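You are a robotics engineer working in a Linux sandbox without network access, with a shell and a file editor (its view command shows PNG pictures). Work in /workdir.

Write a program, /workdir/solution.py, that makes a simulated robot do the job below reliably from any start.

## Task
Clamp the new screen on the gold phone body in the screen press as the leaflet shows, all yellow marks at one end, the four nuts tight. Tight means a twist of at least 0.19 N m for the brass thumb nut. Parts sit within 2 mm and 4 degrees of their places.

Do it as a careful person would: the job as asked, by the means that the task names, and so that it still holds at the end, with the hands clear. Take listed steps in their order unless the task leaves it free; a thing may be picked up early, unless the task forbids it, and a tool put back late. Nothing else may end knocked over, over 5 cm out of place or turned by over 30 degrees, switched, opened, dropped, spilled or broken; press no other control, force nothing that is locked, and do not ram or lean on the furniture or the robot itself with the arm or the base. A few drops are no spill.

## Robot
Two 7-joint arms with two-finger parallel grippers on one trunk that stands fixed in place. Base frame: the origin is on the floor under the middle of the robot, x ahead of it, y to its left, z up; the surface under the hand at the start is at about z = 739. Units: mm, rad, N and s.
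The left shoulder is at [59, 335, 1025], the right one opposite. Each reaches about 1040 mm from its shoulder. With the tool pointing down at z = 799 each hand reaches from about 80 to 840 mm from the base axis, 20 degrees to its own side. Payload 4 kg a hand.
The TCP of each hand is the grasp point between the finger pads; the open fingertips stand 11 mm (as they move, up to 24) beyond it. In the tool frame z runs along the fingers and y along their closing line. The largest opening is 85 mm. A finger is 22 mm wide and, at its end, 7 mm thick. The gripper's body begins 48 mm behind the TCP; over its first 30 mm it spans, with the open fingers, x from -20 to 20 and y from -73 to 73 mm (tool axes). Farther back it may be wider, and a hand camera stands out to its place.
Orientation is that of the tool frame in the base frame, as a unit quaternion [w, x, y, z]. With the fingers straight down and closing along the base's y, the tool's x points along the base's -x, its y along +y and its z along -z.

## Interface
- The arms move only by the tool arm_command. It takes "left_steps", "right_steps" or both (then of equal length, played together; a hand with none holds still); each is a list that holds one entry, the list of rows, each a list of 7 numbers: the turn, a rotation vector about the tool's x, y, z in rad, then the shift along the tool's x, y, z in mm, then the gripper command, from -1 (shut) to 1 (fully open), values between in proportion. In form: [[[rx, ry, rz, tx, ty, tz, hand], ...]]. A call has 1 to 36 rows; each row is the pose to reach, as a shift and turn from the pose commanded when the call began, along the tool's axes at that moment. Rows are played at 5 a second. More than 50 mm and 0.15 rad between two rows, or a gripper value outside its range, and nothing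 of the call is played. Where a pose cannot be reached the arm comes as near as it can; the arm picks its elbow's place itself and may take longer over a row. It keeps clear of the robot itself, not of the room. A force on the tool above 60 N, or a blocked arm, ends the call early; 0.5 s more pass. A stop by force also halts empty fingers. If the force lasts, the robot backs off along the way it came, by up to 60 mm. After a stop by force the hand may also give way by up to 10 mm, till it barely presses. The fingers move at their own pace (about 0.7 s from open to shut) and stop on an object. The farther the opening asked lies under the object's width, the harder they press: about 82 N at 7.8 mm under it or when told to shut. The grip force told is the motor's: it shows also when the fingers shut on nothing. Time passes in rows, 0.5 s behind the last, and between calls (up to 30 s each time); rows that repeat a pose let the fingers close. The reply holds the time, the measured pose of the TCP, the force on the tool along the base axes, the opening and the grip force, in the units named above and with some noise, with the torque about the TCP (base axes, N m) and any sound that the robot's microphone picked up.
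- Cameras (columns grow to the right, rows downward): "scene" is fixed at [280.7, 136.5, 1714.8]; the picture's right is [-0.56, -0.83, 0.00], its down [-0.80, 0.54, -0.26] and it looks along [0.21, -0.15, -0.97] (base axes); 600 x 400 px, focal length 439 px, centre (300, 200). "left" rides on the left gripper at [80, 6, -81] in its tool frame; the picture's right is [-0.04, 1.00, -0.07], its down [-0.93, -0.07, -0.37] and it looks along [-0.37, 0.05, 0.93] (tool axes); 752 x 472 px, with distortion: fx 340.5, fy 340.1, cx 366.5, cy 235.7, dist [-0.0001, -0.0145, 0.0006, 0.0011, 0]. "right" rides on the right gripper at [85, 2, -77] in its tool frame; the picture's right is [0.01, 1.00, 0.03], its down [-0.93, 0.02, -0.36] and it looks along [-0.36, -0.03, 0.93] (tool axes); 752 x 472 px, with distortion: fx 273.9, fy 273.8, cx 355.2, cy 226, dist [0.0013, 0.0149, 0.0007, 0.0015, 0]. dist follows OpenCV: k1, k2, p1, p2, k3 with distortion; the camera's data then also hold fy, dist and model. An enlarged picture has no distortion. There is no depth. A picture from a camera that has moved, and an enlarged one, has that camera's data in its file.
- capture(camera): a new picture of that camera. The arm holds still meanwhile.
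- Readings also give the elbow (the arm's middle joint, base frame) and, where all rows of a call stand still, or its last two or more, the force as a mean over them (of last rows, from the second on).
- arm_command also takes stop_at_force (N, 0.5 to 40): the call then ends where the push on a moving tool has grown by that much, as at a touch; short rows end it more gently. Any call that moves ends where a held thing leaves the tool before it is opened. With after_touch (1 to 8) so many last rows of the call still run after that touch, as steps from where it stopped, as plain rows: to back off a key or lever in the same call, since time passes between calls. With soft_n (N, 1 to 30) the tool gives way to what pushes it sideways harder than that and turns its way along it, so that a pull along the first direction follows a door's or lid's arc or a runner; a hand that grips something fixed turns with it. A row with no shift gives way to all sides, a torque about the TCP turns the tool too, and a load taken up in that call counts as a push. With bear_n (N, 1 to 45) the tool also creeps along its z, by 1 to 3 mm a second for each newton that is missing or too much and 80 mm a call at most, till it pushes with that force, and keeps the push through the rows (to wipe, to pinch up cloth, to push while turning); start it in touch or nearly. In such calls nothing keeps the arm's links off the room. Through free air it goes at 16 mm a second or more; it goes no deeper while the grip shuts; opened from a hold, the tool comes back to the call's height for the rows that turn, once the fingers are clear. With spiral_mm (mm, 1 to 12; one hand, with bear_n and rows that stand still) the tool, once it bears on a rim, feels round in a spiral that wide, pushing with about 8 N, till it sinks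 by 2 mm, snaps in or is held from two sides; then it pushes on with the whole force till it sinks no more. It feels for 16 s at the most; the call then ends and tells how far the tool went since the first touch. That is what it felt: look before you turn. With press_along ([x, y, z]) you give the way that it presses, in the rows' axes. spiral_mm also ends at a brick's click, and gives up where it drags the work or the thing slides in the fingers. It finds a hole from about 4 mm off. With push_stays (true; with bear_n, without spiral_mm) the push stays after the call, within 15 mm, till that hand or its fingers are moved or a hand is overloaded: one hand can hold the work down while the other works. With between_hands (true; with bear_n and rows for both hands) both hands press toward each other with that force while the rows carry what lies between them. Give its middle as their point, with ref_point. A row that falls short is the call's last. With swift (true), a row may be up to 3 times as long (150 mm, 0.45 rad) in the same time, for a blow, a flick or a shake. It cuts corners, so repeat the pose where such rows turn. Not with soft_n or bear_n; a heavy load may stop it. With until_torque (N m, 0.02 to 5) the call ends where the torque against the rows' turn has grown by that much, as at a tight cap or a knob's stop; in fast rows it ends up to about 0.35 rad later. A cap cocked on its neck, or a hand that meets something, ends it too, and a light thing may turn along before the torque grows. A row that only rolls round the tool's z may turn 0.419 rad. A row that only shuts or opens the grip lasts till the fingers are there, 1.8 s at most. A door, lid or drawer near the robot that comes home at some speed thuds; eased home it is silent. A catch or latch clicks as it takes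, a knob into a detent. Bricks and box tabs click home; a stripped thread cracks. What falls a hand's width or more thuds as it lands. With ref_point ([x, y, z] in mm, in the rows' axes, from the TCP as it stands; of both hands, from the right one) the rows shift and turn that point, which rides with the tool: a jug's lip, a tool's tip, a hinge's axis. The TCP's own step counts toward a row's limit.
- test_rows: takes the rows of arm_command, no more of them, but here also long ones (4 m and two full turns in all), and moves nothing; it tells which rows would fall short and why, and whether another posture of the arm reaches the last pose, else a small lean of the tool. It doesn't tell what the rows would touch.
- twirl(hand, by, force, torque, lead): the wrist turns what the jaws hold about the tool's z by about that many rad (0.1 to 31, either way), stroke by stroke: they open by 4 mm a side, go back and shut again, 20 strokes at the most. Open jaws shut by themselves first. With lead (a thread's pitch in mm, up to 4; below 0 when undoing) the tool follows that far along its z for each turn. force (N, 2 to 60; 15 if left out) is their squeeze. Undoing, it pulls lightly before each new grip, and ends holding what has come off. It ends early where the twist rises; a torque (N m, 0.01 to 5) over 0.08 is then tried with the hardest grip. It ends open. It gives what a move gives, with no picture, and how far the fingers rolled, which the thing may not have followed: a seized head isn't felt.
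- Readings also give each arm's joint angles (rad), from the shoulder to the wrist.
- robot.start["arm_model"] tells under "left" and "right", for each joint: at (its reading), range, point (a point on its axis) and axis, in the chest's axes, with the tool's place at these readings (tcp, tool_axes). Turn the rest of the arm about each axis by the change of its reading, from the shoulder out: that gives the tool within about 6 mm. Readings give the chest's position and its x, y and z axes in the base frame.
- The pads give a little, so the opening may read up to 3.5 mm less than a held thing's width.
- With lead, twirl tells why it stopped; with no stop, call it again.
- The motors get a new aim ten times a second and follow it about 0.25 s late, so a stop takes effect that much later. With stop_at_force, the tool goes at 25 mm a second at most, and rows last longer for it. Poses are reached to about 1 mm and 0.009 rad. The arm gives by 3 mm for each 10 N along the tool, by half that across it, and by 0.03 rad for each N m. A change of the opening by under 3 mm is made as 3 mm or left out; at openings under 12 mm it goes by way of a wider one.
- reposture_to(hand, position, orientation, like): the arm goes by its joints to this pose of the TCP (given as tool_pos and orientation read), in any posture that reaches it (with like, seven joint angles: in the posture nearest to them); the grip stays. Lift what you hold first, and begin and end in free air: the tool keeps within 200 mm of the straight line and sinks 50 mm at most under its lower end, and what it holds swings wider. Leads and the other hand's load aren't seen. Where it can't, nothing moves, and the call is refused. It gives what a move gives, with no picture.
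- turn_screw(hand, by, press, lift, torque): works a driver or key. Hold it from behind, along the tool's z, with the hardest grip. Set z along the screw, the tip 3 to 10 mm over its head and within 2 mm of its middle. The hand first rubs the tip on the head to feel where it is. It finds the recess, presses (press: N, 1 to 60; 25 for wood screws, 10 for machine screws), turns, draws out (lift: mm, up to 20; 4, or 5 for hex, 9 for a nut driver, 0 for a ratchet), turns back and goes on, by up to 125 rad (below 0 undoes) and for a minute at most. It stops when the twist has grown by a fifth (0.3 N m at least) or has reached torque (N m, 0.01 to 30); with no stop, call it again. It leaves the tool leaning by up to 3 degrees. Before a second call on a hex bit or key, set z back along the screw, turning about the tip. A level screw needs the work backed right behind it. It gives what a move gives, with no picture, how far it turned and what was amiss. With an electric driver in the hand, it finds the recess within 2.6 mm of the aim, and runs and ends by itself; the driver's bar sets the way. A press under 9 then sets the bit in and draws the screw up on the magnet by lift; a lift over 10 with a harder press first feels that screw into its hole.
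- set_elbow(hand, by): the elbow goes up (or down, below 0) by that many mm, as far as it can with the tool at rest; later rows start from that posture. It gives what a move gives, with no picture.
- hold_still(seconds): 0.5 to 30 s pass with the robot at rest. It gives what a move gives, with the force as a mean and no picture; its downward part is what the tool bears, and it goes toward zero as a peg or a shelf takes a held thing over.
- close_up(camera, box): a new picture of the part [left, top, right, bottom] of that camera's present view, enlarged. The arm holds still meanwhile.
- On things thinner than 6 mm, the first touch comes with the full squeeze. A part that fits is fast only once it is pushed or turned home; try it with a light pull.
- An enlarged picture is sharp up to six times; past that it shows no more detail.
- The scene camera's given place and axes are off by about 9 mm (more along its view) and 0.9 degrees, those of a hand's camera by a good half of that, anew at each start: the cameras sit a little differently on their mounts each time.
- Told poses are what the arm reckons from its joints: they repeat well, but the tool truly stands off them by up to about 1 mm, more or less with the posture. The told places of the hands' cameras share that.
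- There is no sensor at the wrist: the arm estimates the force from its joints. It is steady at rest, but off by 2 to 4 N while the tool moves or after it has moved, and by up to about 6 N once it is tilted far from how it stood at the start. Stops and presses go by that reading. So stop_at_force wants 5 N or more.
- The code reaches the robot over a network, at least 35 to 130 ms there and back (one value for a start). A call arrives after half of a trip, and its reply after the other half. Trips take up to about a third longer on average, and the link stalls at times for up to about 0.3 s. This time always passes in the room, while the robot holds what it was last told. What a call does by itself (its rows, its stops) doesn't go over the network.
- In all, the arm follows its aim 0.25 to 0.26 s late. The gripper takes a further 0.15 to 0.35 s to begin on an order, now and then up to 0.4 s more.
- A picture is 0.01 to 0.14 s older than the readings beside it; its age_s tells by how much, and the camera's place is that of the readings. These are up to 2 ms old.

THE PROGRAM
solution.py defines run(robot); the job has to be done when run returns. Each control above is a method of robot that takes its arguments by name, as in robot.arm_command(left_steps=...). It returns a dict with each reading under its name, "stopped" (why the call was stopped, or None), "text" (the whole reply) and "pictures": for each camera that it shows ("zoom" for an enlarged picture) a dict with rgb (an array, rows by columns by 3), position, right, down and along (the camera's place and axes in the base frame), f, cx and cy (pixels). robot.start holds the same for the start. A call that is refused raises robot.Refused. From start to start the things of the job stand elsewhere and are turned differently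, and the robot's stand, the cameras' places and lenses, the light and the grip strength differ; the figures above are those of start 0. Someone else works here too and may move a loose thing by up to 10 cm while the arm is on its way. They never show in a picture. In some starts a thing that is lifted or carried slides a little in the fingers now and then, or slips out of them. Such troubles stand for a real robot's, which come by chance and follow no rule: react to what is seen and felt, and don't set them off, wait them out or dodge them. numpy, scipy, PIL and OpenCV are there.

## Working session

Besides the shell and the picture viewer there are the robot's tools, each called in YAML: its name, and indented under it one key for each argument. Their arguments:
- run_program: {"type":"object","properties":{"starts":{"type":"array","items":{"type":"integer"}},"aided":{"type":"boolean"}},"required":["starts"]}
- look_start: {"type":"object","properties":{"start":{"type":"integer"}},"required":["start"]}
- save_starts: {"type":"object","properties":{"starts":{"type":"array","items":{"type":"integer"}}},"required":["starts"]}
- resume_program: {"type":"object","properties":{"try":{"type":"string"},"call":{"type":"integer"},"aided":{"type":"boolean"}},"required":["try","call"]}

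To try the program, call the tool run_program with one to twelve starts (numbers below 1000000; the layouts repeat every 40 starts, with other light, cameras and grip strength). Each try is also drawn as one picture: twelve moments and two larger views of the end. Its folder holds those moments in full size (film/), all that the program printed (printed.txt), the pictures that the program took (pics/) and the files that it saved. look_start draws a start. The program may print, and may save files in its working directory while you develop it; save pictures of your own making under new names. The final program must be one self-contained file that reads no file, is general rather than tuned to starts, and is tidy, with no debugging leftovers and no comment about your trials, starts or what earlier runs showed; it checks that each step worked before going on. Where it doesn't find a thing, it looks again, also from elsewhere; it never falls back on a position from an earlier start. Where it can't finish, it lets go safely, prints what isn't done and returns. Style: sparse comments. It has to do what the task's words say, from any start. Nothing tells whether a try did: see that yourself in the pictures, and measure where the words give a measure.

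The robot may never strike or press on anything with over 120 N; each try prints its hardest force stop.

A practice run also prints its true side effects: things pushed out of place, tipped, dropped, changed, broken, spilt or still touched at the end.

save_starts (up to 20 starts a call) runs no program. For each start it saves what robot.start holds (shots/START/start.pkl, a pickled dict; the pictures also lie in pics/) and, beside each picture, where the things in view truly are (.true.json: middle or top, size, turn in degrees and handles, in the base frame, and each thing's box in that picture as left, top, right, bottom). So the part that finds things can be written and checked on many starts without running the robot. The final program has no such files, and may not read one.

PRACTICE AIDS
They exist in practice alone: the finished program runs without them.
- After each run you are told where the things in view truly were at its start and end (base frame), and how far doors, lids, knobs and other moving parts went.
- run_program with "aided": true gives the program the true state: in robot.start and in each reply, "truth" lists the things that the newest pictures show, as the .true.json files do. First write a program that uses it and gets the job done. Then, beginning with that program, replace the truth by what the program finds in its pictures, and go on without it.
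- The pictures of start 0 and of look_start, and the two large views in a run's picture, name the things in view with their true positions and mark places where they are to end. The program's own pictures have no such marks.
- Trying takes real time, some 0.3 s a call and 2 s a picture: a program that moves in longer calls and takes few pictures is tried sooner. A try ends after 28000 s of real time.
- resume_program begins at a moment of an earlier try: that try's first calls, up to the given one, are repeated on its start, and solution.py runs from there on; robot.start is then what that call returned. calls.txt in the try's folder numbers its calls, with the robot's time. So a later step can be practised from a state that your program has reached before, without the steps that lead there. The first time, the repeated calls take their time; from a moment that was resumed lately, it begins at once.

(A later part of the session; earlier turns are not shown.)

```bash
cd /workdir && cat dev/p4.py
```

```text
# ------------------------------------------------------------------- bench

# Where the parts go, in the leaflet's order: kind, x, y, z, yaw, and how far
# above that seat a part first meets the press.
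Seat = namedtuple("Seat", "kind x y z yaw entry")
SCREEN_TOP = 15.6
SEATS = [Seat("mould", -PIN[0], 0, 19.9, -90, 11), Seat("mould", PIN[0], 0, 19.9, 90, 11),
         Seat("body", 0, 0, 12.8, 0, 19), Seat("screen", 0, 0, SCREEN_TOP, 0, 12),
         Seat("foam", 0, 0, 20.6, 0, 22), Seat("plate", 0, 0, 28.7, 0, 5),
         *(Seat("bar", x * STUD[0], 0, 37.5, 90, 14) for x in (-1, 1)),
         *(Seat("nut", x * STUD[0], y * STUD[1], 51.5, 0, 1) for x, y in CORNERS[::-1])]
PERIOD = dict(mould=360, body=360, screen=360, foam=180, plate=180, bar=180, nut=30)
ON_RAILS = ("body", "screen", "foam", "plate", "bar")
SEARCH_AREA = level(610, 0, 758, -90)
LEAFLET = np.resize(np.array([0, -1, 0.65, 162]) / np.hypot(1, 0.65), (18, 4))


def attitudes(kind):
    """The ways in which a part may lie after a fall, in groups that differ little."""
    step, pitches, rolls = 4, range(-32, 33, 8), range(-48, 49, 12)
    if kind == "bar":
        rolls = range(0, 180, 15)
    elif kind == "mould":
        step, pitches, rolls = 6, (-90, -36, -18, 0, 18, 36, 90), range(0, 360, 18)
    elif kind == "nut":
        step, pitches, rolls = 15, [0], range(0, 181, 15)
    quarters = range(0, 180 if PERIOD[kind] == 180 else 360, 90)
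    for first, pitch, roll in itertools.product(quarters, pitches, rolls):
        leaning = frame(turn=(0, pitch, 0)) @ frame(turn=(roll, 0, 0))
        yield [level(0, 0, 0, yaw) @ leaning for yaw in range(first, first + 90, step)]


class Part:
    def __init__(self, kind, shape, pose):
        """Of the poses that look alike, it takes the most upright, and for a nut one with a level x."""
        if PERIOD[kind] == 180 and pose[2, 2] < 0:
            pose = pose @ frame((0, 0, -shape.height), (180, 0, 0))
        if kind == "nut" and slant(pose) > 10:
            pose = pose @ level(0, 0, 0, np.degrees(np.arctan2(-pose[2, 0], pose[2, 1])))
        self.kind, self.shape, self.pose = kind, shape, pose
        self.seat = None

    def solids(self):
        return moved(self.shape.solids, self.pose)

    def outline(self):
        return apply(self.pose, self.shape.edges[:, :3])

    def surroundings(self, margin):
        points = self.shape.edges[:, :3]
        bounds = zip(points.min(0) - (margin, margin, 0), points.max(0) + (margin, margin, 0))
        return apply(self.pose, list(itertools.product(*bounds)))


def joined(parts):
    return np.concatenate([NOTHING, *(part.solids() for part in parts)])


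class Bench:
    """What is known of the press and the parts, and how the hands get to see them."""

    def __init__(self, robot):
        self.hands = [Hand(robot, side) for side in ("left", "right")]
        self.room = self.press = SEARCH_AREA
        self.parts, self.rails = [], NOTHING
        self.resize(1)

    def resize(self, scale):
        self.scale = scale
        self.press_shape = press_shape(scale)
        self.shapes = {kind: shape(scale) for kind, shape in SHAPES.items()}
        self.board = -BASE_HEIGHT * scale
        self.table = self.board - BOARD_THICKNESS

    def solids(self, but=()):
        parts = joined(part for part in self.parts if part not in but)
        return np.r_[moved(self.press_shape.solids, self.press), parts]

    def obstacles(self, but=()):
        room = [LEAFLET, box((-365, 365), (-72, 130), (-99, self.board - 1)),
                box((-999, 999), (-999, 999), (-99, self.table - 1))]
        return np.r_[self.solids(but), self.rails, moved(np.array(room), self.room)]

    def lifted(self, pose, extra=0):
        """The tool's pose, raised till the fingertips pass over everything."""
        tips = pose[2, 3] - np.abs(pose[2, :3]) @ (PAD, 40, 22)
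        return raised(pose, max(0, self.press[2, 3] + 64 * self.scale + extra - tips))

    def nearest_hand(self, point):
        return min(self.hands, key=lambda hand: norm(point - hand.shoulder))

    def park(self, hand):
        if not hand.parked:
            spot = (360, self.room[1, 3] + hand.sign * 370, self.room[2, 3] + 230)
            poses = [frame(spot) @ pointing_down(yaw) for yaw in range(0, 360, 15)]
            roll = np.clip(hand.roll, 60, 300)
            self.go(hand, min(poses, key=lambda pose: abs(hand.posture(pose)[2] - roll)))
            hand.parked = True

    def go(self, hand, goal):
        above = self.lifted(hand.aim)
        if above[2, 3] > hand.aim[2, 3] + 4:
            hand.move(above)
        hand.move(goal)

    def travel(self, hand, goal):
        for other in self.hands:
            if other is not hand:
                self.park(other)
        hand.parked = False
        self.go(hand, goal)

    def viewpoint(self, hand, point, distance, roll, tilt):
        """A pose that shows the point, leaning toward the shoulder as far as the reach needs."""
        bearing = np.degrees(np.arctan2(*(point - hand.shoulder)[1::-1]))
        obstacles = self.obstacles()
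        for back, lean in itertools.product((0, 30, 60), range(0, 50, 4)):
            sight = hand.mount[:3, 3] + (distance + back) * unit((-1, 0, 2.8))
            pose = (level(*point, bearing) @ frame(turn=(0, -lean, 0))
                    @ pointing_down(hand.sign * roll, tilt) @ frame(-sight))
            if hand.reaches(pose) and clearance(obstacles, apply(pose, hand_points(WIDEST))) > 25:
                return pose
        return None

    def visit(self, hand, point, distance, roll, tilt):
        pose = self.viewpoint(hand, point, distance, roll, tilt)
        if pose is None:
            return False
        if not hand.part:
            hand.grip = WIDEST
        try:
            self.travel(hand, pose)
        except Retry as trouble:
            print(trouble)
            return False
        return True

    def spot_press(self, view):
        fits = [Fit(None, 0)]
        for height in (-22, 0, 22):
            top = TopView(view, raised(SEARCH_AREA, (self.press - SEARCH_AREA)[2, 3] + height), (260, 200))
            for place in top.find_level(self.press_shape, range(0, 360, 4), 1):
                if place.support > 0.25:
                    fits.append(fit_pose([view], self.press_shape, place.pose, (10, 10, 20, 1, 1, 5), WIDE))
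                    log(1, "spot", place.support, fits[-1].support, fits[-1].pose[:3, 3], heading(fits[-1].pose))  # DEV
        return strongest(fits)

    def overviews(self, hands):
        for x, hand in itertools.product((620, 520, 700), hands):
            if self.visit(hand, np.array([x, 60 * hand.sign, self.press[2, 3]]), 380, 40, 0):
                yield hand.look()

    def find_press(self):
        for view in itertools.chain([hand.first_view for hand in self.hands], self.overviews(self.hands)):
            pose, support = self.spot_press(view)
            if support > 0.65:
                eye = view.pose[:3, 3]
                self.resize((eye[2] - self.press[2, 3]) / (eye[2] - pose[2, 3]))
                self.room = self.press = level(*eye + self.scale * (pose[:3, 3] - eye), heading(pose))
                return
        raise GiveUp("the press was not found")

    def calibrate(self, hand):
        """Measures the press, its size and the true seat of the hand's camera; tells if all views agree."""
        sightings, guess = [], self.press
        doubt = np.array([5, 5, 9, 0.6, 0.6, 0.6, 20, 20, 8, 0.1, 0.1, 5, 0.1])

        def misses(x):
            fix, press = frame(x[:3], x[3:6]), guess @ frame(x[6:9], x[9:12])
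            result = [x / doubt]
            for told, points, planes, weight in sightings:
                local = planes @ inv(told @ fix) @ press
                result.append(weight * ((local[:, :3] * points).sum(1) + local[:, 3] / (1 + x[12])))
            return np.concatenate(result)

        x, hand.camera_fix = np.r_[np.zeros(12), self.scale - 1], np.eye(4)
        for stand in ((300, 40, -15), (175, 45, 12), (175, 110, -12), (175, 175, -38), (185, 240, -5),
                      (250, 300, -30), (200, 270, -20), (220, 200, -25), (200, 80, 0), (180, 45, -30)):
            if len(sightings) == 6 or not self.visit(hand, apply(self.press, (0, 0, 10)), *stand):
                continue
            view = hand.look(apply(self.press, [(100 * i, 70 * j, z) for i, j in CORNERS for z in (0, 30)]))
            pose, support = fit_pose([view], self.press_shape, self.press, (8, 8, 15, 2, 2, 3), WIDE)
            log(1, "calib", hand.side, stand, support, pose[:3, 3] - self.press[:3, 3])  # DEV
            if support < 0.7:
                view = hand.look()
                pose, support = self.spot_press(view)
            if support < 0.6:
                continue
            rows = match_edges(view, self.press_shape, pose, 1, NOTHING)
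            points, planes, weight = rows[:, :3] / self.scale, rows[:, 3:7] @ view.pose, 4 * rows[:, 7] ** 0.5
            sightings.append((view.told, points, planes, weight))
            x = least_squares(misses, x, loss="soft_l1", x_scale=doubt, ftol=1e-5).x
            log(1, "  agree", np.mean(np.abs(misses(x)) > 5), np.abs(x / doubt)[[0, 1, 2, 3, 4, 5, 8, 12]].max())  # DEV
            if np.mean(np.abs(misses(x)) > 5) > 0.06 or np.abs(x / doubt)[[*range(6), 8]].max() > 4.5:
                self.follow_press(pose)
                return False
            hand.camera_fix = frame(x[:3], x[3:6])
            hand.press = self.press = guess @ frame(x[6:9], x[9:12])
            self.resize(1 + x[12])
        log(1, "calibrated", hand.side, x[:6], self.press[:3, 3], turn_of(self.press), "scale %.4f" % self.scale, "res", np.median(np.abs(misses(x))) * 0.25)  # DEV
        offset = (self.press - self.room)[:3, 3]
        self.room = self.press if norm(offset[:2]) < 30 else raised(self.room, offset[2])
        return len(sightings) >= 4

    def assembly(self):
        seated = [(part.shape, inv(self.press) @ part.pose) for part in self.parts if part.seat]
        return Assembly([(self.press_shape, np.eye(4)), *seated])

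    def follow_press(self, pose):
        """The press stands loose, so it is taken to be where it was last seen, with all that sits in it."""
        shift = level(*pose[:2, 3], 0, heading(pose)) @ inv(level(*self.press[:2, 3], 0, heading(self.press)))
        self.press = shift @ self.press
        for part in self.parts:
            if part.seat:
                part.pose = shift @ part.pose
        for hand in self.hands:
            hand.press = raised(self.press, (hand.press - self.press)[2, 3])

    def find_press_again(self, hand):
        for view in self.overviews([hand]):
            nearby = fit_pose([view], self.assembly(), hand.press, (15, 15, 0.3, 0.05, 0.05, 6), (14, *WIDE))
            pose, support = strongest([nearby, self.spot_press(view)])
            if support > 0.6:
                return self.follow_press(pose)

    def landmarks(self):
        return apply(self.press, [(50 * i, 58 * j, z) for i, j in CORNERS for z in (10, 46)])

    def press_in(self, view):
        """The press as this view shows it, which cancels the errors of the arm's posture."""
        known, whole = view.hand.press, self.assembly()
        parts, loose = joined(self.parts), joined(part for part in self.parts if not part.seat)
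        pose, most = known, 0
        for yaw, x, y in itertools.product((0, -3, 3), (0, -6, 6), (0, -6, 6)):
            guess = known @ level(x, y, 0, yaw)
            rough = fit_pose([view], whole, guess, (5, 5, 0.3, 0.05, 0.05, 4), NEAR, loose)
            exact = fit_pose([view], self.press_shape, rough.pose, (1, 1, 0.3, 0.05, 0.05, 0.3), FINE, parts)
            support = (rough.support + (exact.support or rough.support)) / 2
            if support > most + 0.03:
                pose, most = (exact if exact.support > 0.6 else rough).pose, support
            if most > 0.78:
                break
        log(2, "  press", "%.2f %s %.2f" % (most, (inv(known) @ pose)[:3, 3], heading(inv(known) @ pose)))  # DEV
        if most < 0.5:
            self.find_press_again(view.hand)
            raise Retry("the press has moved")
        self.follow_press(pose)
        return pose

    def missing(self):
        return Counter(seat.kind for seat in SEATS) - Counter(part.kind for part in self.parts)

    def vacant(self, part):
        """Whether there is room for the part; in falling it may have knocked loose ones aside a little."""
        core = apply(part.pose, part.shape.core)
        loose = [each for each in self.parts if not each.seat and each.kind != part.kind]
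        overlap = (beyond_faces(joined(loose), core).max(1) < 0.7).any(0).mean()
        return clearance(self.solids(loose), core) > 0.7 and overlap < 0.35

    def twins(self, kind):
        return joined(part for part in self.parts if part.kind == kind)

    def candidates(self, views, kind, x, y, lift):
        """Pairs of merit and part, for parts that lie level about that far over their usual height."""
        shape = self.shapes[kind]
        rails = RAIL_HEIGHT * (kind in ON_RAILS)
        plane = self.room @ level(x, y, self.board + rails + shape.height + lift)
        yaws, count = ([0], 5) if kind == "nut" else (range(0, PERIOD[kind], 4), 3)
        for view in views:
            top = TopView(view, plane, (215, 130), self.twins(kind))
            for pose, score in top.find_level(shape, yaws, count):
                support = 0.5
                if score > 0.6:
                    pose, support = fit_pose(views, shape, pose, (5, 5, 6 if lift else 0.7, 0.3, 0.3, 5))
                log(2, "  cand", kind, self.where(pose), "%.2f %.2f" % (score, support))  # DEV
                yield score * max(support, 0.5), Part(kind, shape, pose)

    def search(self, x, y, lifts):
        """Looks for the missing parts round a point of the room frame, and returns all candidates."""
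        hand = self.nearest_hand(apply(self.room, (3 * x, y, 0)))
        roll = 45 if hand.roll < 180 else 310
        views = [hand.look() for side in (-45, 45)
                 if self.visit(hand, apply(self.room, (x - side * hand.sign, y, 0)), 310, roll, -10)]
        found = [each for kind, lift in itertools.product(self.missing(), lifts)
                 for each in self.candidates(views, kind, x, y, lift)]
        for merit, part in sorted(found, key=lambda each: -each[0]):
            if merit > 0.6 and self.missing()[part.kind] and self.vacant(part):
                self.parts.append(part)
                log(1, "found", part.kind, self.where(part.pose), "%.2f" % merit, truth(part))  # DEV
        return found

    def tumbled_guesses(self, views, kind, spot):
        """Rough poses of a part that lies anyhow round a spot on the board."""
        lifts = (10, 26, 42) if norm((spot - self.press)[:2, 3]) < 170 else (10,)
        for view, lift in itertools.product(views[::2], lifts):
            top = TopView(view, raised(spot, lift), (110, 110), self.twins(kind))
            places = [strongest(top.find_tumbled(self.shapes[kind], attitude) for attitude in group)
                      for group in attitudes(kind)]
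            yield [pose for pose, score in sorted(places, key=lambda fit: -fit.support)[:40] if score > 0.3]

    def inspect(self, suspect):
        """Looks from three sides for a part near the suspected pose, however it lies."""
        kind, shape = suspect.kind, suspect.shape
        spot = self.room @ level(*apply(inv(self.room), suspect.pose[:3, 3])[:2], self.board)
        region = apply(spot, np.c_[ring(8, 125), np.zeros(8)])
        hand = self.nearest_hand(spot[:3, 3])
        rolls = (45, 45, 125) if hand.roll < 180 else (310, 310, 230)
        views = [hand.look(region) for roll, tilt in zip(rolls, (-20, 15, 10))
                 if self.visit(hand, spot[:3, 3], 240, roll, tilt)]
        if len(views) < 2:
            return
        if norm((spot - self.press)[:2, 3]) < 150:
            pose, support = fit_pose(views, self.assembly(), hand.press, (8, 8, 0.3, 0.05, 0.05, 4), WIDE)
            log(1, "press check %.2f" % support, (inv(hand.press) @ pose)[:3, 3], heading(inv(hand.press) @ pose))  # DEV
            if support > 0.65:
                self.follow_press(pose)
        others, most, best = self.solids(), 0.6 if kind == "foam" else 0.7, None
        for guesses in itertools.chain([[suspect.pose]], self.tumbled_guesses(views, kind, spot)):
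            for guess in guesses:
                pose, support = fit_pose(views, shape, guess, (6, 6, 6, 10, 10, 10), WIDE[1:], others)
                share = np.mean([colour_share(view, shape.patches[0], pose, others) for view in views])
                merit, part = support * min(1, share / 0.7), Part(kind, shape, pose)
                log(3, "  try", kind, self.where(guess), self.where(pose), "%.2f %.2f" % (support, share), self.vacant(part))  # DEV
                if merit > most and self.vacant(part):
                    most, best = merit, part
            if most > 0.9:
                break
        log(1, "inspect", kind, self.where(suspect.pose), len(views), "%.2f" % most, *([self.where(best.pose), truth(best)] if best else []))  # DEV
        if best:
            self.parts.append(best)

    def survey(self, *hints):
        """Searches the bench, first round the hints, and takes a closer look at doubtful finds."""
        spots = [apply(inv(self.room), point)[:2] for point in hints]
        found, inspected = [], []
        for x, y in [*spots, (0, 20), (-240, 0), (240, 0), (-150, -150), (150, -150)]:
            if self.missing():
                found += self.search(x, y, (-2, 12, 26))
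        for _, part in sorted(found, key=lambda each: -each[0]):
            fresh = all(norm((each.pose - part.pose)[:2, 3]) > 70
                        for each in inspected if each.kind == part.kind)
            if fresh and self.missing()[part.kind] and len(inspected) < 6:
                inspected.append(part)
                self.inspect(part)

    def find_again(self, part):
        self.parts.remove(part)
        self.inspect(part)
        self.survey(part.pose[:3, 3])

    def on_press(self, part):
        return all(np.abs(apply(inv(self.press), part.pose[:3, 3])[:2]) < (100, 70))

    def loose(self, kind):
        return [part for part in self.parts if part.kind == kind and not part.seat]

    def free_places(self, part, attitude):
        """Places on the table in front of the board, given like seats in the press frame."""
        points, others = part.shape.edges[::4, :3], self.solids([part])
        height = self.table - apply(attitude, points)[:, 2].min()
        places = [inv(self.press) @ self.room @ level(x, -145, height, yaw) @ attitude
                  for x in (-160, -80, 0, 80, 160) for yaw in range(0, 360, 45)]
        return [place for place in places if clearance(others, apply(self.press @ place, points)) > 30]

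    def note_rails(self):
        """The board has rails for the long parts; the foam on its pair shows how far out they stand."""
        for foam in self.loose("foam"):
            bed = np.clip(abs(apply(inv(self.room), foam.pose[:3, 3])[0]), 170, 186)
            rails = [*(box(bed * x + np.array((-4, 4)), (y - 21, y + 21), (-99, -1))
                       for x in (-1.2, -0.8, 0.8, 1.2) for y in (-24, 62)),
                     *(box(bed * x + np.array((-8, 8)), (y - 4, y + 4), (-99, -1))
                       for x in (-1.555, 1.555) for y in (-19, 48))]
            self.rails = moved(np.array(rails), raised(self.room, self.board + RAIL_HEIGHT))

    def slides(self, part):
        """Directions in which the part can slide, each with a place it gets to and how awkward that is."""
        others, outline = self.solids([part]), part.outline() + (0, 0, 2.5)
        touching = min(0, clearance(others, outline)) - 1.5
        for angle, far in itertools.product(range(0, 360, 30), (55, 110)):
            axes = level(*outline.mean(0), heading(self.press) + angle)
            way = [outline + step * axes[:3, 0] for step in range(5, far + 1, 5)]
            x, y, _ = apply(inv(self.room), way[-1]).T
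            in_bounds = abs(x.mean()) < 340 and y.mean() > -160 and y.max() < 140
            if in_bounds and all(clearance(others, points) > touching for points in way):
                snags = np.mean([(beyond_faces(self.rails, points).max(1) < 0).any() for points in way])
                cramped = ramp(beyond_faces(others, way[-1]).max(1), 40, 0).mean(1).sum()
                place = inv(self.press) @ frame(far * axes[:3, 0]) @ part.pose
                yield angle, axes, place, cramped + 2.5 * snags + (far + 2 * max(0, y.mean())) / 400

    def where(self, pose):  # DEV
        p = inv(self.press) @ pose  # DEV
        return "(%.1f %.1f %.1f y%.1f s%.1f)" % (*p[:3, 3], heading(p), slant(p))  # DEV
```

```bash
cd /workdir && cat dev/p3.py; cat dev/cov.py dev/lay.py dev/rp.py dev/dev.py
```

```text
# ------------------------------------------------------------------- hands

DOWN = frame(turn=(0, 180, 0))
UPPER_ARM, FOREARM, WRIST = 420.8, 314.4, 309.5
STRETCH = 726
WIDEST = 85
PAD = 11


def pointing_down(yaw, tilt=0):
    """At yaw 0 the camera is on the side of -x; a tilt about the closing line lowers it."""
    return frame(turn=(0, 0, yaw)) @ frame(turn=(0, -tilt, 0)) @ DOWN


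def fingertip(opening):
    return np.sqrt(57.15 ** 2 - (opening / 2 - 5.4) ** 2) - 32.55


def hand_boxes(opening):
    """Extents along the tool's axes: three boxes for each finger, then body, camera and wrist."""
    tip, boxes = fingertip(opening), []
    for side in (-1, 1):
        for half, thickness, zs in ((PAD, 7, (tip - 38, tip)), (7.5, 13.5, (tip - 45, tip - 6)),
                                    (18, 31, (-60, tip - 41))):
            boxes.append(((-half, half), (side * opening / 2, side * (opening / 2 + thickness)), zs))
    return boxes + [((-20, 20), (-45, 45), (-77, -47)), ((-52, 58), (-40, 40), (-130, -77)),
                    ((58, 110), (-22, 22), (-115, -76)), ((-50, 50), (-50, 50), (-200, -150))]


@functools.lru_cache(maxsize=None)
def hand_points(opening):
    points = []
    for index, extents in enumerate(hand_boxes(opening)):
        pitch = 4 if index < 6 else 14
        for axis, (low, high) in enumerate(extents):
            spans = list(extents)
            spans[axis] = np.linspace(low, high, 2 + int(abs(high - low) / pitch))
            points += itertools.product(*spans)
    return np.unique(points, axis=0)


class Hand:
    def __init__(self, robot, side):
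        self.robot, self.side = robot, side
        self.sign = 1 if side == "left" else -1
        start = robot.start
        self.shoulder = np.add(start["chest position"], start["arm_model"][side]["point"][1])
        self.read(start)
        self.aim, self.grip = self.pose, min(self.opening, WIDEST)
        self.mount = inv(self.pose) @ camera_pose(start["pictures"][side])
        self.camera_fix = np.eye(4)
        self.first_view = View(start["pictures"][side], self)
        self.white = white_point(self.first_view.rgb)
        self.press = np.eye(4)
        self.part = self.grasp = self.hold = None
        self.parked = False

    def read(self, reply):
        def reading(name):
            return np.array(reply[f"{self.side}_{name}"], float)

        self.pose = frame(reading("tool_pos"))
        self.pose[:3, :3] = Rotation.from_quat(np.roll(reading("orientation"), -1)).as_matrix()
        self.opening, self.squeeze = reading("opening"), reading("grasp_force")
        self.force, self.twist = reading("ft_force"), reading("ft_torque")[2]
        self.joints = reading("joint angles")
        self.roll = 180 - np.degrees(self.joints[6])

    def unwind(self):
        """With its shoulder turned over, the arm's first joint would reach its end short of the press."""
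        for stretch in (STRETCH, 520, 480, 450):
            if self.joints[1] < 0:
                goal = self.drawn_in(self.pose, stretch) @ frame(turn=(0, 0, self.sign * (self.roll - 180) / 4))
                orientation = np.roll(Rotation.from_matrix(goal[:3, :3]).as_quat(), 1).tolist()
                like = [0, 0.4, 0, 1.6, 0, 1.3, float(self.joints[6])]
                try:
                    self.read(self.robot.reposture_to(hand=self.side, position=goal[:3, 3].tolist(),
                                                      orientation=orientation, like=like))
                    self.aim = self.pose
                    log(-1, "unwound", self.side, stretch, self.joints, self.pose[:3, 3], goal[:3, 3], extra(_S["replies"][-1][2]))  # DEV
                except self.robot.Refused as refusal:
                    print(f"While unwinding the {self.side} arm: {refusal}")
        if self.joints[1] < 0:
            raise GiveUp(f"the {self.side} arm cannot take its working posture")

    def pinches(self):
        return self.opening > self.grip + 2

    def deflected(self):
        return norm((self.pose - self.aim)[:2, 3]) > 5

    def posture(self, pose):
        """The arm's stretch, the wrist's bend and the last joint's roll, with the elbow up."""
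        wrist = apply(pose, (0, 0, -WRIST)) - self.shoulder
        stretch, out = norm(wrist), unit(wrist)
        ahead = min((UPPER_ARM ** 2 - FOREARM ** 2 + stretch ** 2) / (2 * stretch), UPPER_ARM)
        elbow = ahead * out + np.sqrt(UPPER_ARM ** 2 - ahead ** 2) * unit((0, 0, 1) - out[2] * out)
        x, y, z = unit(elbow - wrist) @ pose[:3, :3]
        return stretch, np.degrees(np.arccos(-z)), self.sign * np.degrees(np.arctan2(y, x)) % 360

    def strain(self, pose):
        stretch, bend, roll = self.posture(pose)
        if stretch > STRETCH or not 18 < bend < 108 or abs(roll - 180) > 160:
            return np.inf
        return max(0, stretch - 695) / 20 + max(0, abs(roll - 180) - 135) / 20

    def reaches(self, pose):
        return self.strain(pose) < np.inf

    def drawn_in(self, pose, stretch):
        wrist = apply(pose, (0, 0, -WRIST)) - self.shoulder
        return frame(unit(wrist * (1, 1, 0)) * min(0, stretch - norm(wrist))) @ pose

    def route(self, start, goal):
        """An eased row of poses within reach that turns the way round which the wrist allows."""
        yaws = [heading(pose @ DOWN) for pose in (start, goal)]
        leans = [turn_of(level(0, 0, 0, -yaw) @ pose @ DOWN) for yaw, pose in zip(yaws, (start, goal))]
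        stretches, _, rolls = zip(self.posture(start), self.posture(goal))
        rolled = self.sign * (rolls[1] - (self.roll if start is self.aim else rolls[0]))
        spin = (yaws[1] - yaws[0] + 180) % 360 - 180
        shift, swing = goal[:3, 3] - start[:3, 3], leans[1] - leans[0]
        if abs(spin) > 8 or norm(shift[:2]) > 40:
            spin += 360 * round((rolled - spin) / 360)
        rows = max(norm(shift) / 45, (abs(spin) + norm(swing)) / 7.8, norm(swing) / 5.5)
        for count in itertools.count(max(0, int(np.ceil(rows - 1.4)))):
            pace = np.r_[0.5, np.ones(count), 0.6, 0.25, 0.05]
            poses = [level(*start[:3, 3] + share * shift, yaws[0] + share * spin)
                     @ frame(turn=leans[0] + share * swing) @ DOWN for share in np.cumsum(pace) / pace.sum()]
            poses = [self.drawn_in(pose, max(STRETCH - 3, *stretches)) for pose in poses]
            if norm(np.diff([start, *poses], axis=0)[:, :3, 3]).max() < 48:
                return poses

    def follow(self, poses, **options):
        """Plays the poses and tells why the arm did not get to the last, if it did not."""
        for first in range(0, len(poses), 22):
            chunk, rows = poses[first:first + 22], [np.zeros(7)]
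            for pose in chunk:
                step = inv(self.aim) @ pose
                turn = np.radians(turn_of(step))
                if norm(turn - rows[-1][:3]) > np.pi:
                    turn -= 2 * np.pi * unit(turn)
                rows.append(np.r_[turn, step[:3, 3], 2 * self.grip / WIDEST - 1])
            reply = self.robot.arm_command(**{f"{self.side}_steps": [np.array(rows[1:]).tolist()]}, **options)
            self.read(reply)
            error = inv(chunk[-1]) @ self.pose
            fell_short = "as far as the arm can" in reply["text"]
            trouble = reply["stopped"] or ("out of reach" if fell_short else None)
            log(2, "  move", self.side, len(chunk), "err", self.pose[:3, 3] - chunk[-1][:3, 3], turn_of(error), "F", self.force, "open", self.opening, "T", self.twist, "roll %.0f/%.0f" % (self.roll, self.posture(self.pose)[2]), extra(reply))  # DEV
            if trouble:
                self.aim = self.pose
                return trouble
            self.aim = chunk[-1]
            if norm(self.force) < 6:
                self.aim = self.aim @ frame(0.3 * error[:3, 3], 0.3 * turn_of(error))
        return None

    def move(self, goal):
        trouble = self.follow(self.route(self.aim, goal))
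        if trouble:
            raise Retry(f"the {self.side} hand was stopped: {trouble}")

    def feel(self, goals, pace, force):
        """Goes slowly through the goals and tells whether it was stopped on the way."""
        poses = [self.aim]
        for goal in goals:
            start, step = poses[-1], inv(poses[-1]) @ goal
            count = 1 + int(max(norm(step[:3, 3]) / pace, norm(turn_of(step)) / 3))
            poses += [start @ frame(share * step[:3, 3], share * turn_of(step))
                      for share in np.arange(1, count + 1) / count]
        return self.follow(poses[1:], stop_at_force=force)

    def rises(self, by, force):
        """Pulls gently upward, and eases off again if what the fingers grip holds the hand down."""
        height = self.pose[2, 3]
        self.feel([raised(self.aim, by)], by / 4.5, force)
        risen = self.pose[2, 3] > height + by / 3
        log(1, "rises", self.pose[2, 3] - height, self.force)  # DEV
        if not risen:
            self.follow([self.pose])
        return risen

        self.grip = np.clip(opening, 0, WIDEST)
        self.follow([self.aim])

    def solids(self):
        return moved(np.array([box(*extents) for extents in hand_boxes(self.opening)[:6]]), self.pose)

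    def share_at_fingertips(self, colour):
        y, z = self.opening / 2 + 4, fingertip(self.opening)
        points = list(itertools.product((16, 24, 32), (-y, y), [z]))
        log(1, "at fingertips", colour_share(self.look(), (colour, points), self.pose, NOTHING))  # DEV
        return colour_share(self.look(), (colour, points), self.pose, NOTHING)

    def look(self, points=None):
        """A new view, enlarged round the points if they leave room for that."""
        whole = self.first_view
        size = np.array(whole.rgb.shape[1::-1])
        zoom = 1
        if points is not None:
            pixels = whole.pixels(apply(inv(self.pose @ self.mount @ self.camera_fix), points))
            low, high = pixels.min(0), pixels.max(0)
            zoom = min(4, *size / (high - low + 1))
        if zoom < 1.25:
            picture = self.robot.capture(camera=self.side)["pictures"][self.side]
        else:
            corner = np.clip((low + high - size / zoom) / 2, 0, size - size / zoom)
            window = np.r_[corner, corner + size / zoom].astype(int).tolist()
            picture = self.robot.close_up(camera=self.side, box=window)["pictures"]["zoom"]
        return View(picture, self)


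# cov.py file [kinds] : planner coverage on resting poses
import sys;sys.path.insert(0,'/workdir/dev')
from lay import *
from collections import defaultdict
from multiprocessing import Pool
def setup(case):
    s,k,pose=case
    b,part,rails=bench(s,k);b.rails=rails;b.parts.remove(part);part=Part(part.kind,part.shape,pose);b.parts.append(part)
    for p in b.loose(part.kind):
        if p is not part: p.seat=True
    return b,part,Planner(b,SEATS[k])
def one(case):
    b,part,pl=setup(case);S._S['lines'].clear();t=time.process_time()
    try:
        leg=pl.next_leg();how='aside' if leg.aside else 'seat'
        if 'ways_to_tip' in S._S['lines'][-1]: how='tip'
        if not leg.grasp.width: how='push'
    except GiveUp: how='NONE'
    return part.kind,how,b.where(part.pose),time.process_time()-t
def cases(): return [c for i in(1,2) for c in pickle.load(open(f'/workdir/dev/falls{i}.pkl','rb'))]
if __name__=='__main__':
    C=[(i,c) for i,c in enumerate(cases()) if SEATS[c[1]].kind in (sys.argv[1:] or SHAPES)]
    with Pool(2) as p: out=p.map(one,[c for _,c in C],8)
    t=defaultdict(Counter)
    for (i,c),(k,how,w,dt) in sorted(zip(C,out),key=lambda x:x[1][0]):
        t[k][how]+=1
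        if how=='NONE': print(i,'start',c[0],'seat',c[1],k,w)
    for k in t: print(k,dict(t[k]),'max cpu %.1f'%max(o[3] for o in out if o[0]==k))
    pickle.dump([(i,o) for (i,c),o in zip(C,out)],open('/tmp/cov.pkl','wb'))
# true layouts as Bench objects
import sys,json,pickle,time,copy
sys.path.insert(0,'/workdir')
from solution import *
import solution as S
nm={v:k for k,v in S._NAMES.items()}
class R: Refused=KeyError
_c={}
def bench(s,upto):
    if s not in _c:
        r=R();r.start=pickle.load(open(f'/workdir/shots/{s}/start.pkl','rb'))
        T=list({(t['name'],tuple(t['centre'])):t for c in('scene','left','right') for t in json.load(open(f'/workdir/shots/{s}/pics/000_{c}.true.json'))['things']}.values())
        _c[s]=Job(r).bench,T
    b,T=_c[s];b.parts=[]
    P=[t for t in T if t['name']=='screen press']
    if not P: return None,None,None
    P=P[0];sc=P['size'][0]/184;b.room=b.press=level(*P['centre'][:2],P['foot_top_z'][0]+13*sc,P['yaw']);b.resize(sc)
    rails=[]
    for t in T:
        k=nm.get(t['name'])
        if not k: continue
        sh=b.shapes[k];p=level(*t['centre'],t['yaw']+(90 if k=='bar' else 0))
        p=level(*t['centre'],t['yaw']-90)@frame((0,-8.6*sc,7.9*sc)) if k=='mould' else raised(p,sh.height/2)
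        b.parts.append(Part(k,sh,p))
        if k not in('mould','nut','foam'):
            q=level(*p[:2,3],b.press[2,3]+b.board,heading(p));w=12 if k=='bar' else 24
            rails+=[moved(box((x-2.5,x+2.5),(-w,w),(-5,7.3)),q) for x in(-35,35)]
    for seat in SEATS[:upto]:
        ps=b.loose(seat.kind)
        if not ps: b.parts.append(Part(seat.kind,b.shapes[seat.kind],np.eye(4)));ps=b.parts[-1:]
        pose=b.press@level(*sc*np.array(seat[1:4]),seat.yaw)
        p=min(ps,key=lambda p:norm((p.pose-pose)[:3,3]));p.seat,p.pose=seat,pose
    seat=SEATS[upto];pose=b.press@level(*sc*np.array(seat[1:4]),seat.yaw)
    return b,min(b.loose(seat.kind),key=lambda p:norm((p.pose-pose)[:3,3]),default=None),np.array(rails)
import pickle,glob,os,numpy as np
from PIL import Image
def load(run):
    d='/workdir/runs/'+run.rstrip('/') if run.endswith('/') else sorted(glob.glob(f'/workdir/runs/{run}*'))[0]
    R=pickle.load(open(d+'/replies.pkl','rb'))
    files=sorted([f for f in glob.glob(d+'/pics/*.png') if not os.path.basename(f).startswith('000_')],key=lambda f:int(os.path.basename(f).split('_')[0]))
    shots=[i for i,r in enumerate(R) if i and r[2]['pictures']]
    return d,R,dict(zip(shots,files[-len(shots):]))
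def picture(run,call):
    d,R,F=load(run);p=dict(list(R[call][2]['pictures'].values())[0]);p['rgb']=np.array(Image.open(F[call]).convert('RGB'));return p
if __name__=='__main__':
    import sys
    sys.path.insert(0,'/workdir/dev')
    from show import mont
    d,R,F=load(sys.argv[1]);cs=[int(a) for a in sys.argv[3:]]
    mont([np.array(Image.open(F[c]).convert('RGB')) for c in cs],int(sys.argv[2]),'/tmp/m.png',sc=min(1,2/int(sys.argv[2])))

class Done(BaseException): pass
class Replay:
    class Refused(Exception): pass
    def __init__(s,run,upto=10**9):
        s.d,s.R,s.F=load(run);s.i=0;s.upto=min(upto,len(s.R)-1)
        s.start=s.R[0][2]
        for c,p in s.start['pictures'].items(): p['rgb']=np.array(Image.open(f'{s.d}/pics/000_{c}.png').convert('RGB'))
    def __getattr__(s,name):
        def call(**k):
            s.i+=1
            if s.i>s.upto: raise Done
            n,_,d=s.R[s.i]
            if n!=name: print('replay diverges at',s.i,n,name);raise Done
            for p in d['pictures'].values(): p['rgb']=np.array(Image.open(s.F[s.i]).convert('RGB'))
            return d
        return call
def replay(run,upto=10**9,src=None,level=-2):
    r=Replay(run,upto);G={'__name__':'sol'}
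    exec(open(src or r.d+'/solution.py').read(),G);G['_S']['level']=level
    fits=[];f0=G['fit_pose']
    def fp(views,shape,guess,slack,*a,**k):
        o=f0(views,shape,guess,slack,*a,**k);fits.append(dict(call=r.i,views=views,shape=shape,guess=guess,slack=slack,rest=a,out=o,truth=G['_S']['truth']));return o
    G['fit_pose']=fp
    job=G['Job'](G['_Recorder'](r))
    try: job.work()
    except Done: pass
    except G['GiveUp'] as e: print('giveup',e)
    G['fit_pose']=f0
    return G,job,fits
def overlay(G,view,shape,pose,others=None,up=1,crop=False):
    import cv2
    im=cv2.resize(np.clip(view.rgb*1.2,0,255).astype(np.uint8),None,fx=up,fy=up)
    M=G['inv'](view.pose)@pose;e=shape.seen_from(G['inv'](M)[:3,3])
    hid=G['blocked'](np.r_[view.fingers,G['NOTHING'] if others is None else others],G['apply'](pose,e[:,:3]),view.pose[:3,3],-0.4)
    px=(view.pixels(G['apply'](M,e[~hid,:3]))+.5)*up-.5
    for p in px: cv2.circle(im,tuple(int(v) for v in np.round(p*8)),10,(255,0,255),-1,cv2.LINE_AA,3)
    if crop and len(px):
        a=np.maximum(px.min(0)-30,0).astype(int);b=(px.max(0)+30).astype(int);im=im[a[1]:b[1],a[0]:b[0]]
    return im


import pickle as _pickle, time as _time, traceback as _tb
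np.set_printoptions(precision=2, suppress=True, linewidth=200)
_S = dict(time=0, call=0, truth=[], lines=[], replies=[], quiet=False)
_NAMES = dict(plate='black pressure plate', bar='blue clamp bar', nut='brass thumb nut', body='gold phone body', mould='green mould end', screen='new white screen', foam='orange foam pad')


def log(level_, *words):
    text = "%4d %6.1f " % (_S["call"], _S["time"]) + " ".join("%.2f" % w if isinstance(w, float) else str(w) for w in words)
    _S["lines"].append("%d|%s" % (level_, text))
    if level_ <= _S.get("level", -1):
        print(text)


def extra(d):
    return [l[:150] for l in d['text'].split('\n') if l and not l.startswith(('left_', 'right_', 'chest', 'time')) and 'allow a turn' not in l] or ""


def truth(part):
    ts = [t for t in _S["truth"] if t["name"] == _NAMES[part.kind]]
    if not ts:
        return ""
    mid = apply(part.pose, (0, 8.6 * part.shape.height / 19.9, -0.4 * part.shape.height) if part.kind == "mould" else (0, 0, -part.shape.height / 2))
    t = min(ts, key=lambda t: norm(t["centre"] - mid))
    return "T%s yaw %s/%.0f tilt %s" % (np.round(mid - t["centre"], 1), t["yaw"], heading(part.pose), t.get("tilt"))


class _Recorder:
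    def __init__(self, robot):
        self._r, self.start, self.Refused = robot, robot.start, robot.Refused
        self._keep("start", {}, robot.start)

    def _keep(self, name, k, d):
        _S["time"] = d.get("time", _S["time"])
        if d.get("truth"):
            _S["truth"] = d["truth"]
        d = dict(d)
        d["pictures"] = {c: {a: b for a, b in p.items() if a != "rgb"} for c, p in d.get("pictures", {}).items()}
        _S["replies"].append((name, k, d))

    def __getattr__(self, name):
        def call(**k):
            _S["call"] += 1
            if _S["time"] > _S.get("cap", 1700):
                raise RuntimeError("cap")
            d = getattr(self._r, name)(**k)
            self._keep(name, k, d)
            return d
        return call


_run = run


def run(robot):
    t0, c0 = _time.time(), _time.process_time()
    try:
        _run(_Recorder(robot))
    except Exception:
        log(-1, _tb.format_exc()[-900:])
    log(-1, "end: real %.0f cpu %.0f retries %d" % (_time.time() - t0, _time.process_time() - c0, sum("RETRY" in l for l in _S["lines"])))
    open("log.txt", "w").write("\n".join(_S["lines"]) + "\n")
    _pickle.dump(_S["replies"], open("replies.pkl", "wb"))
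```

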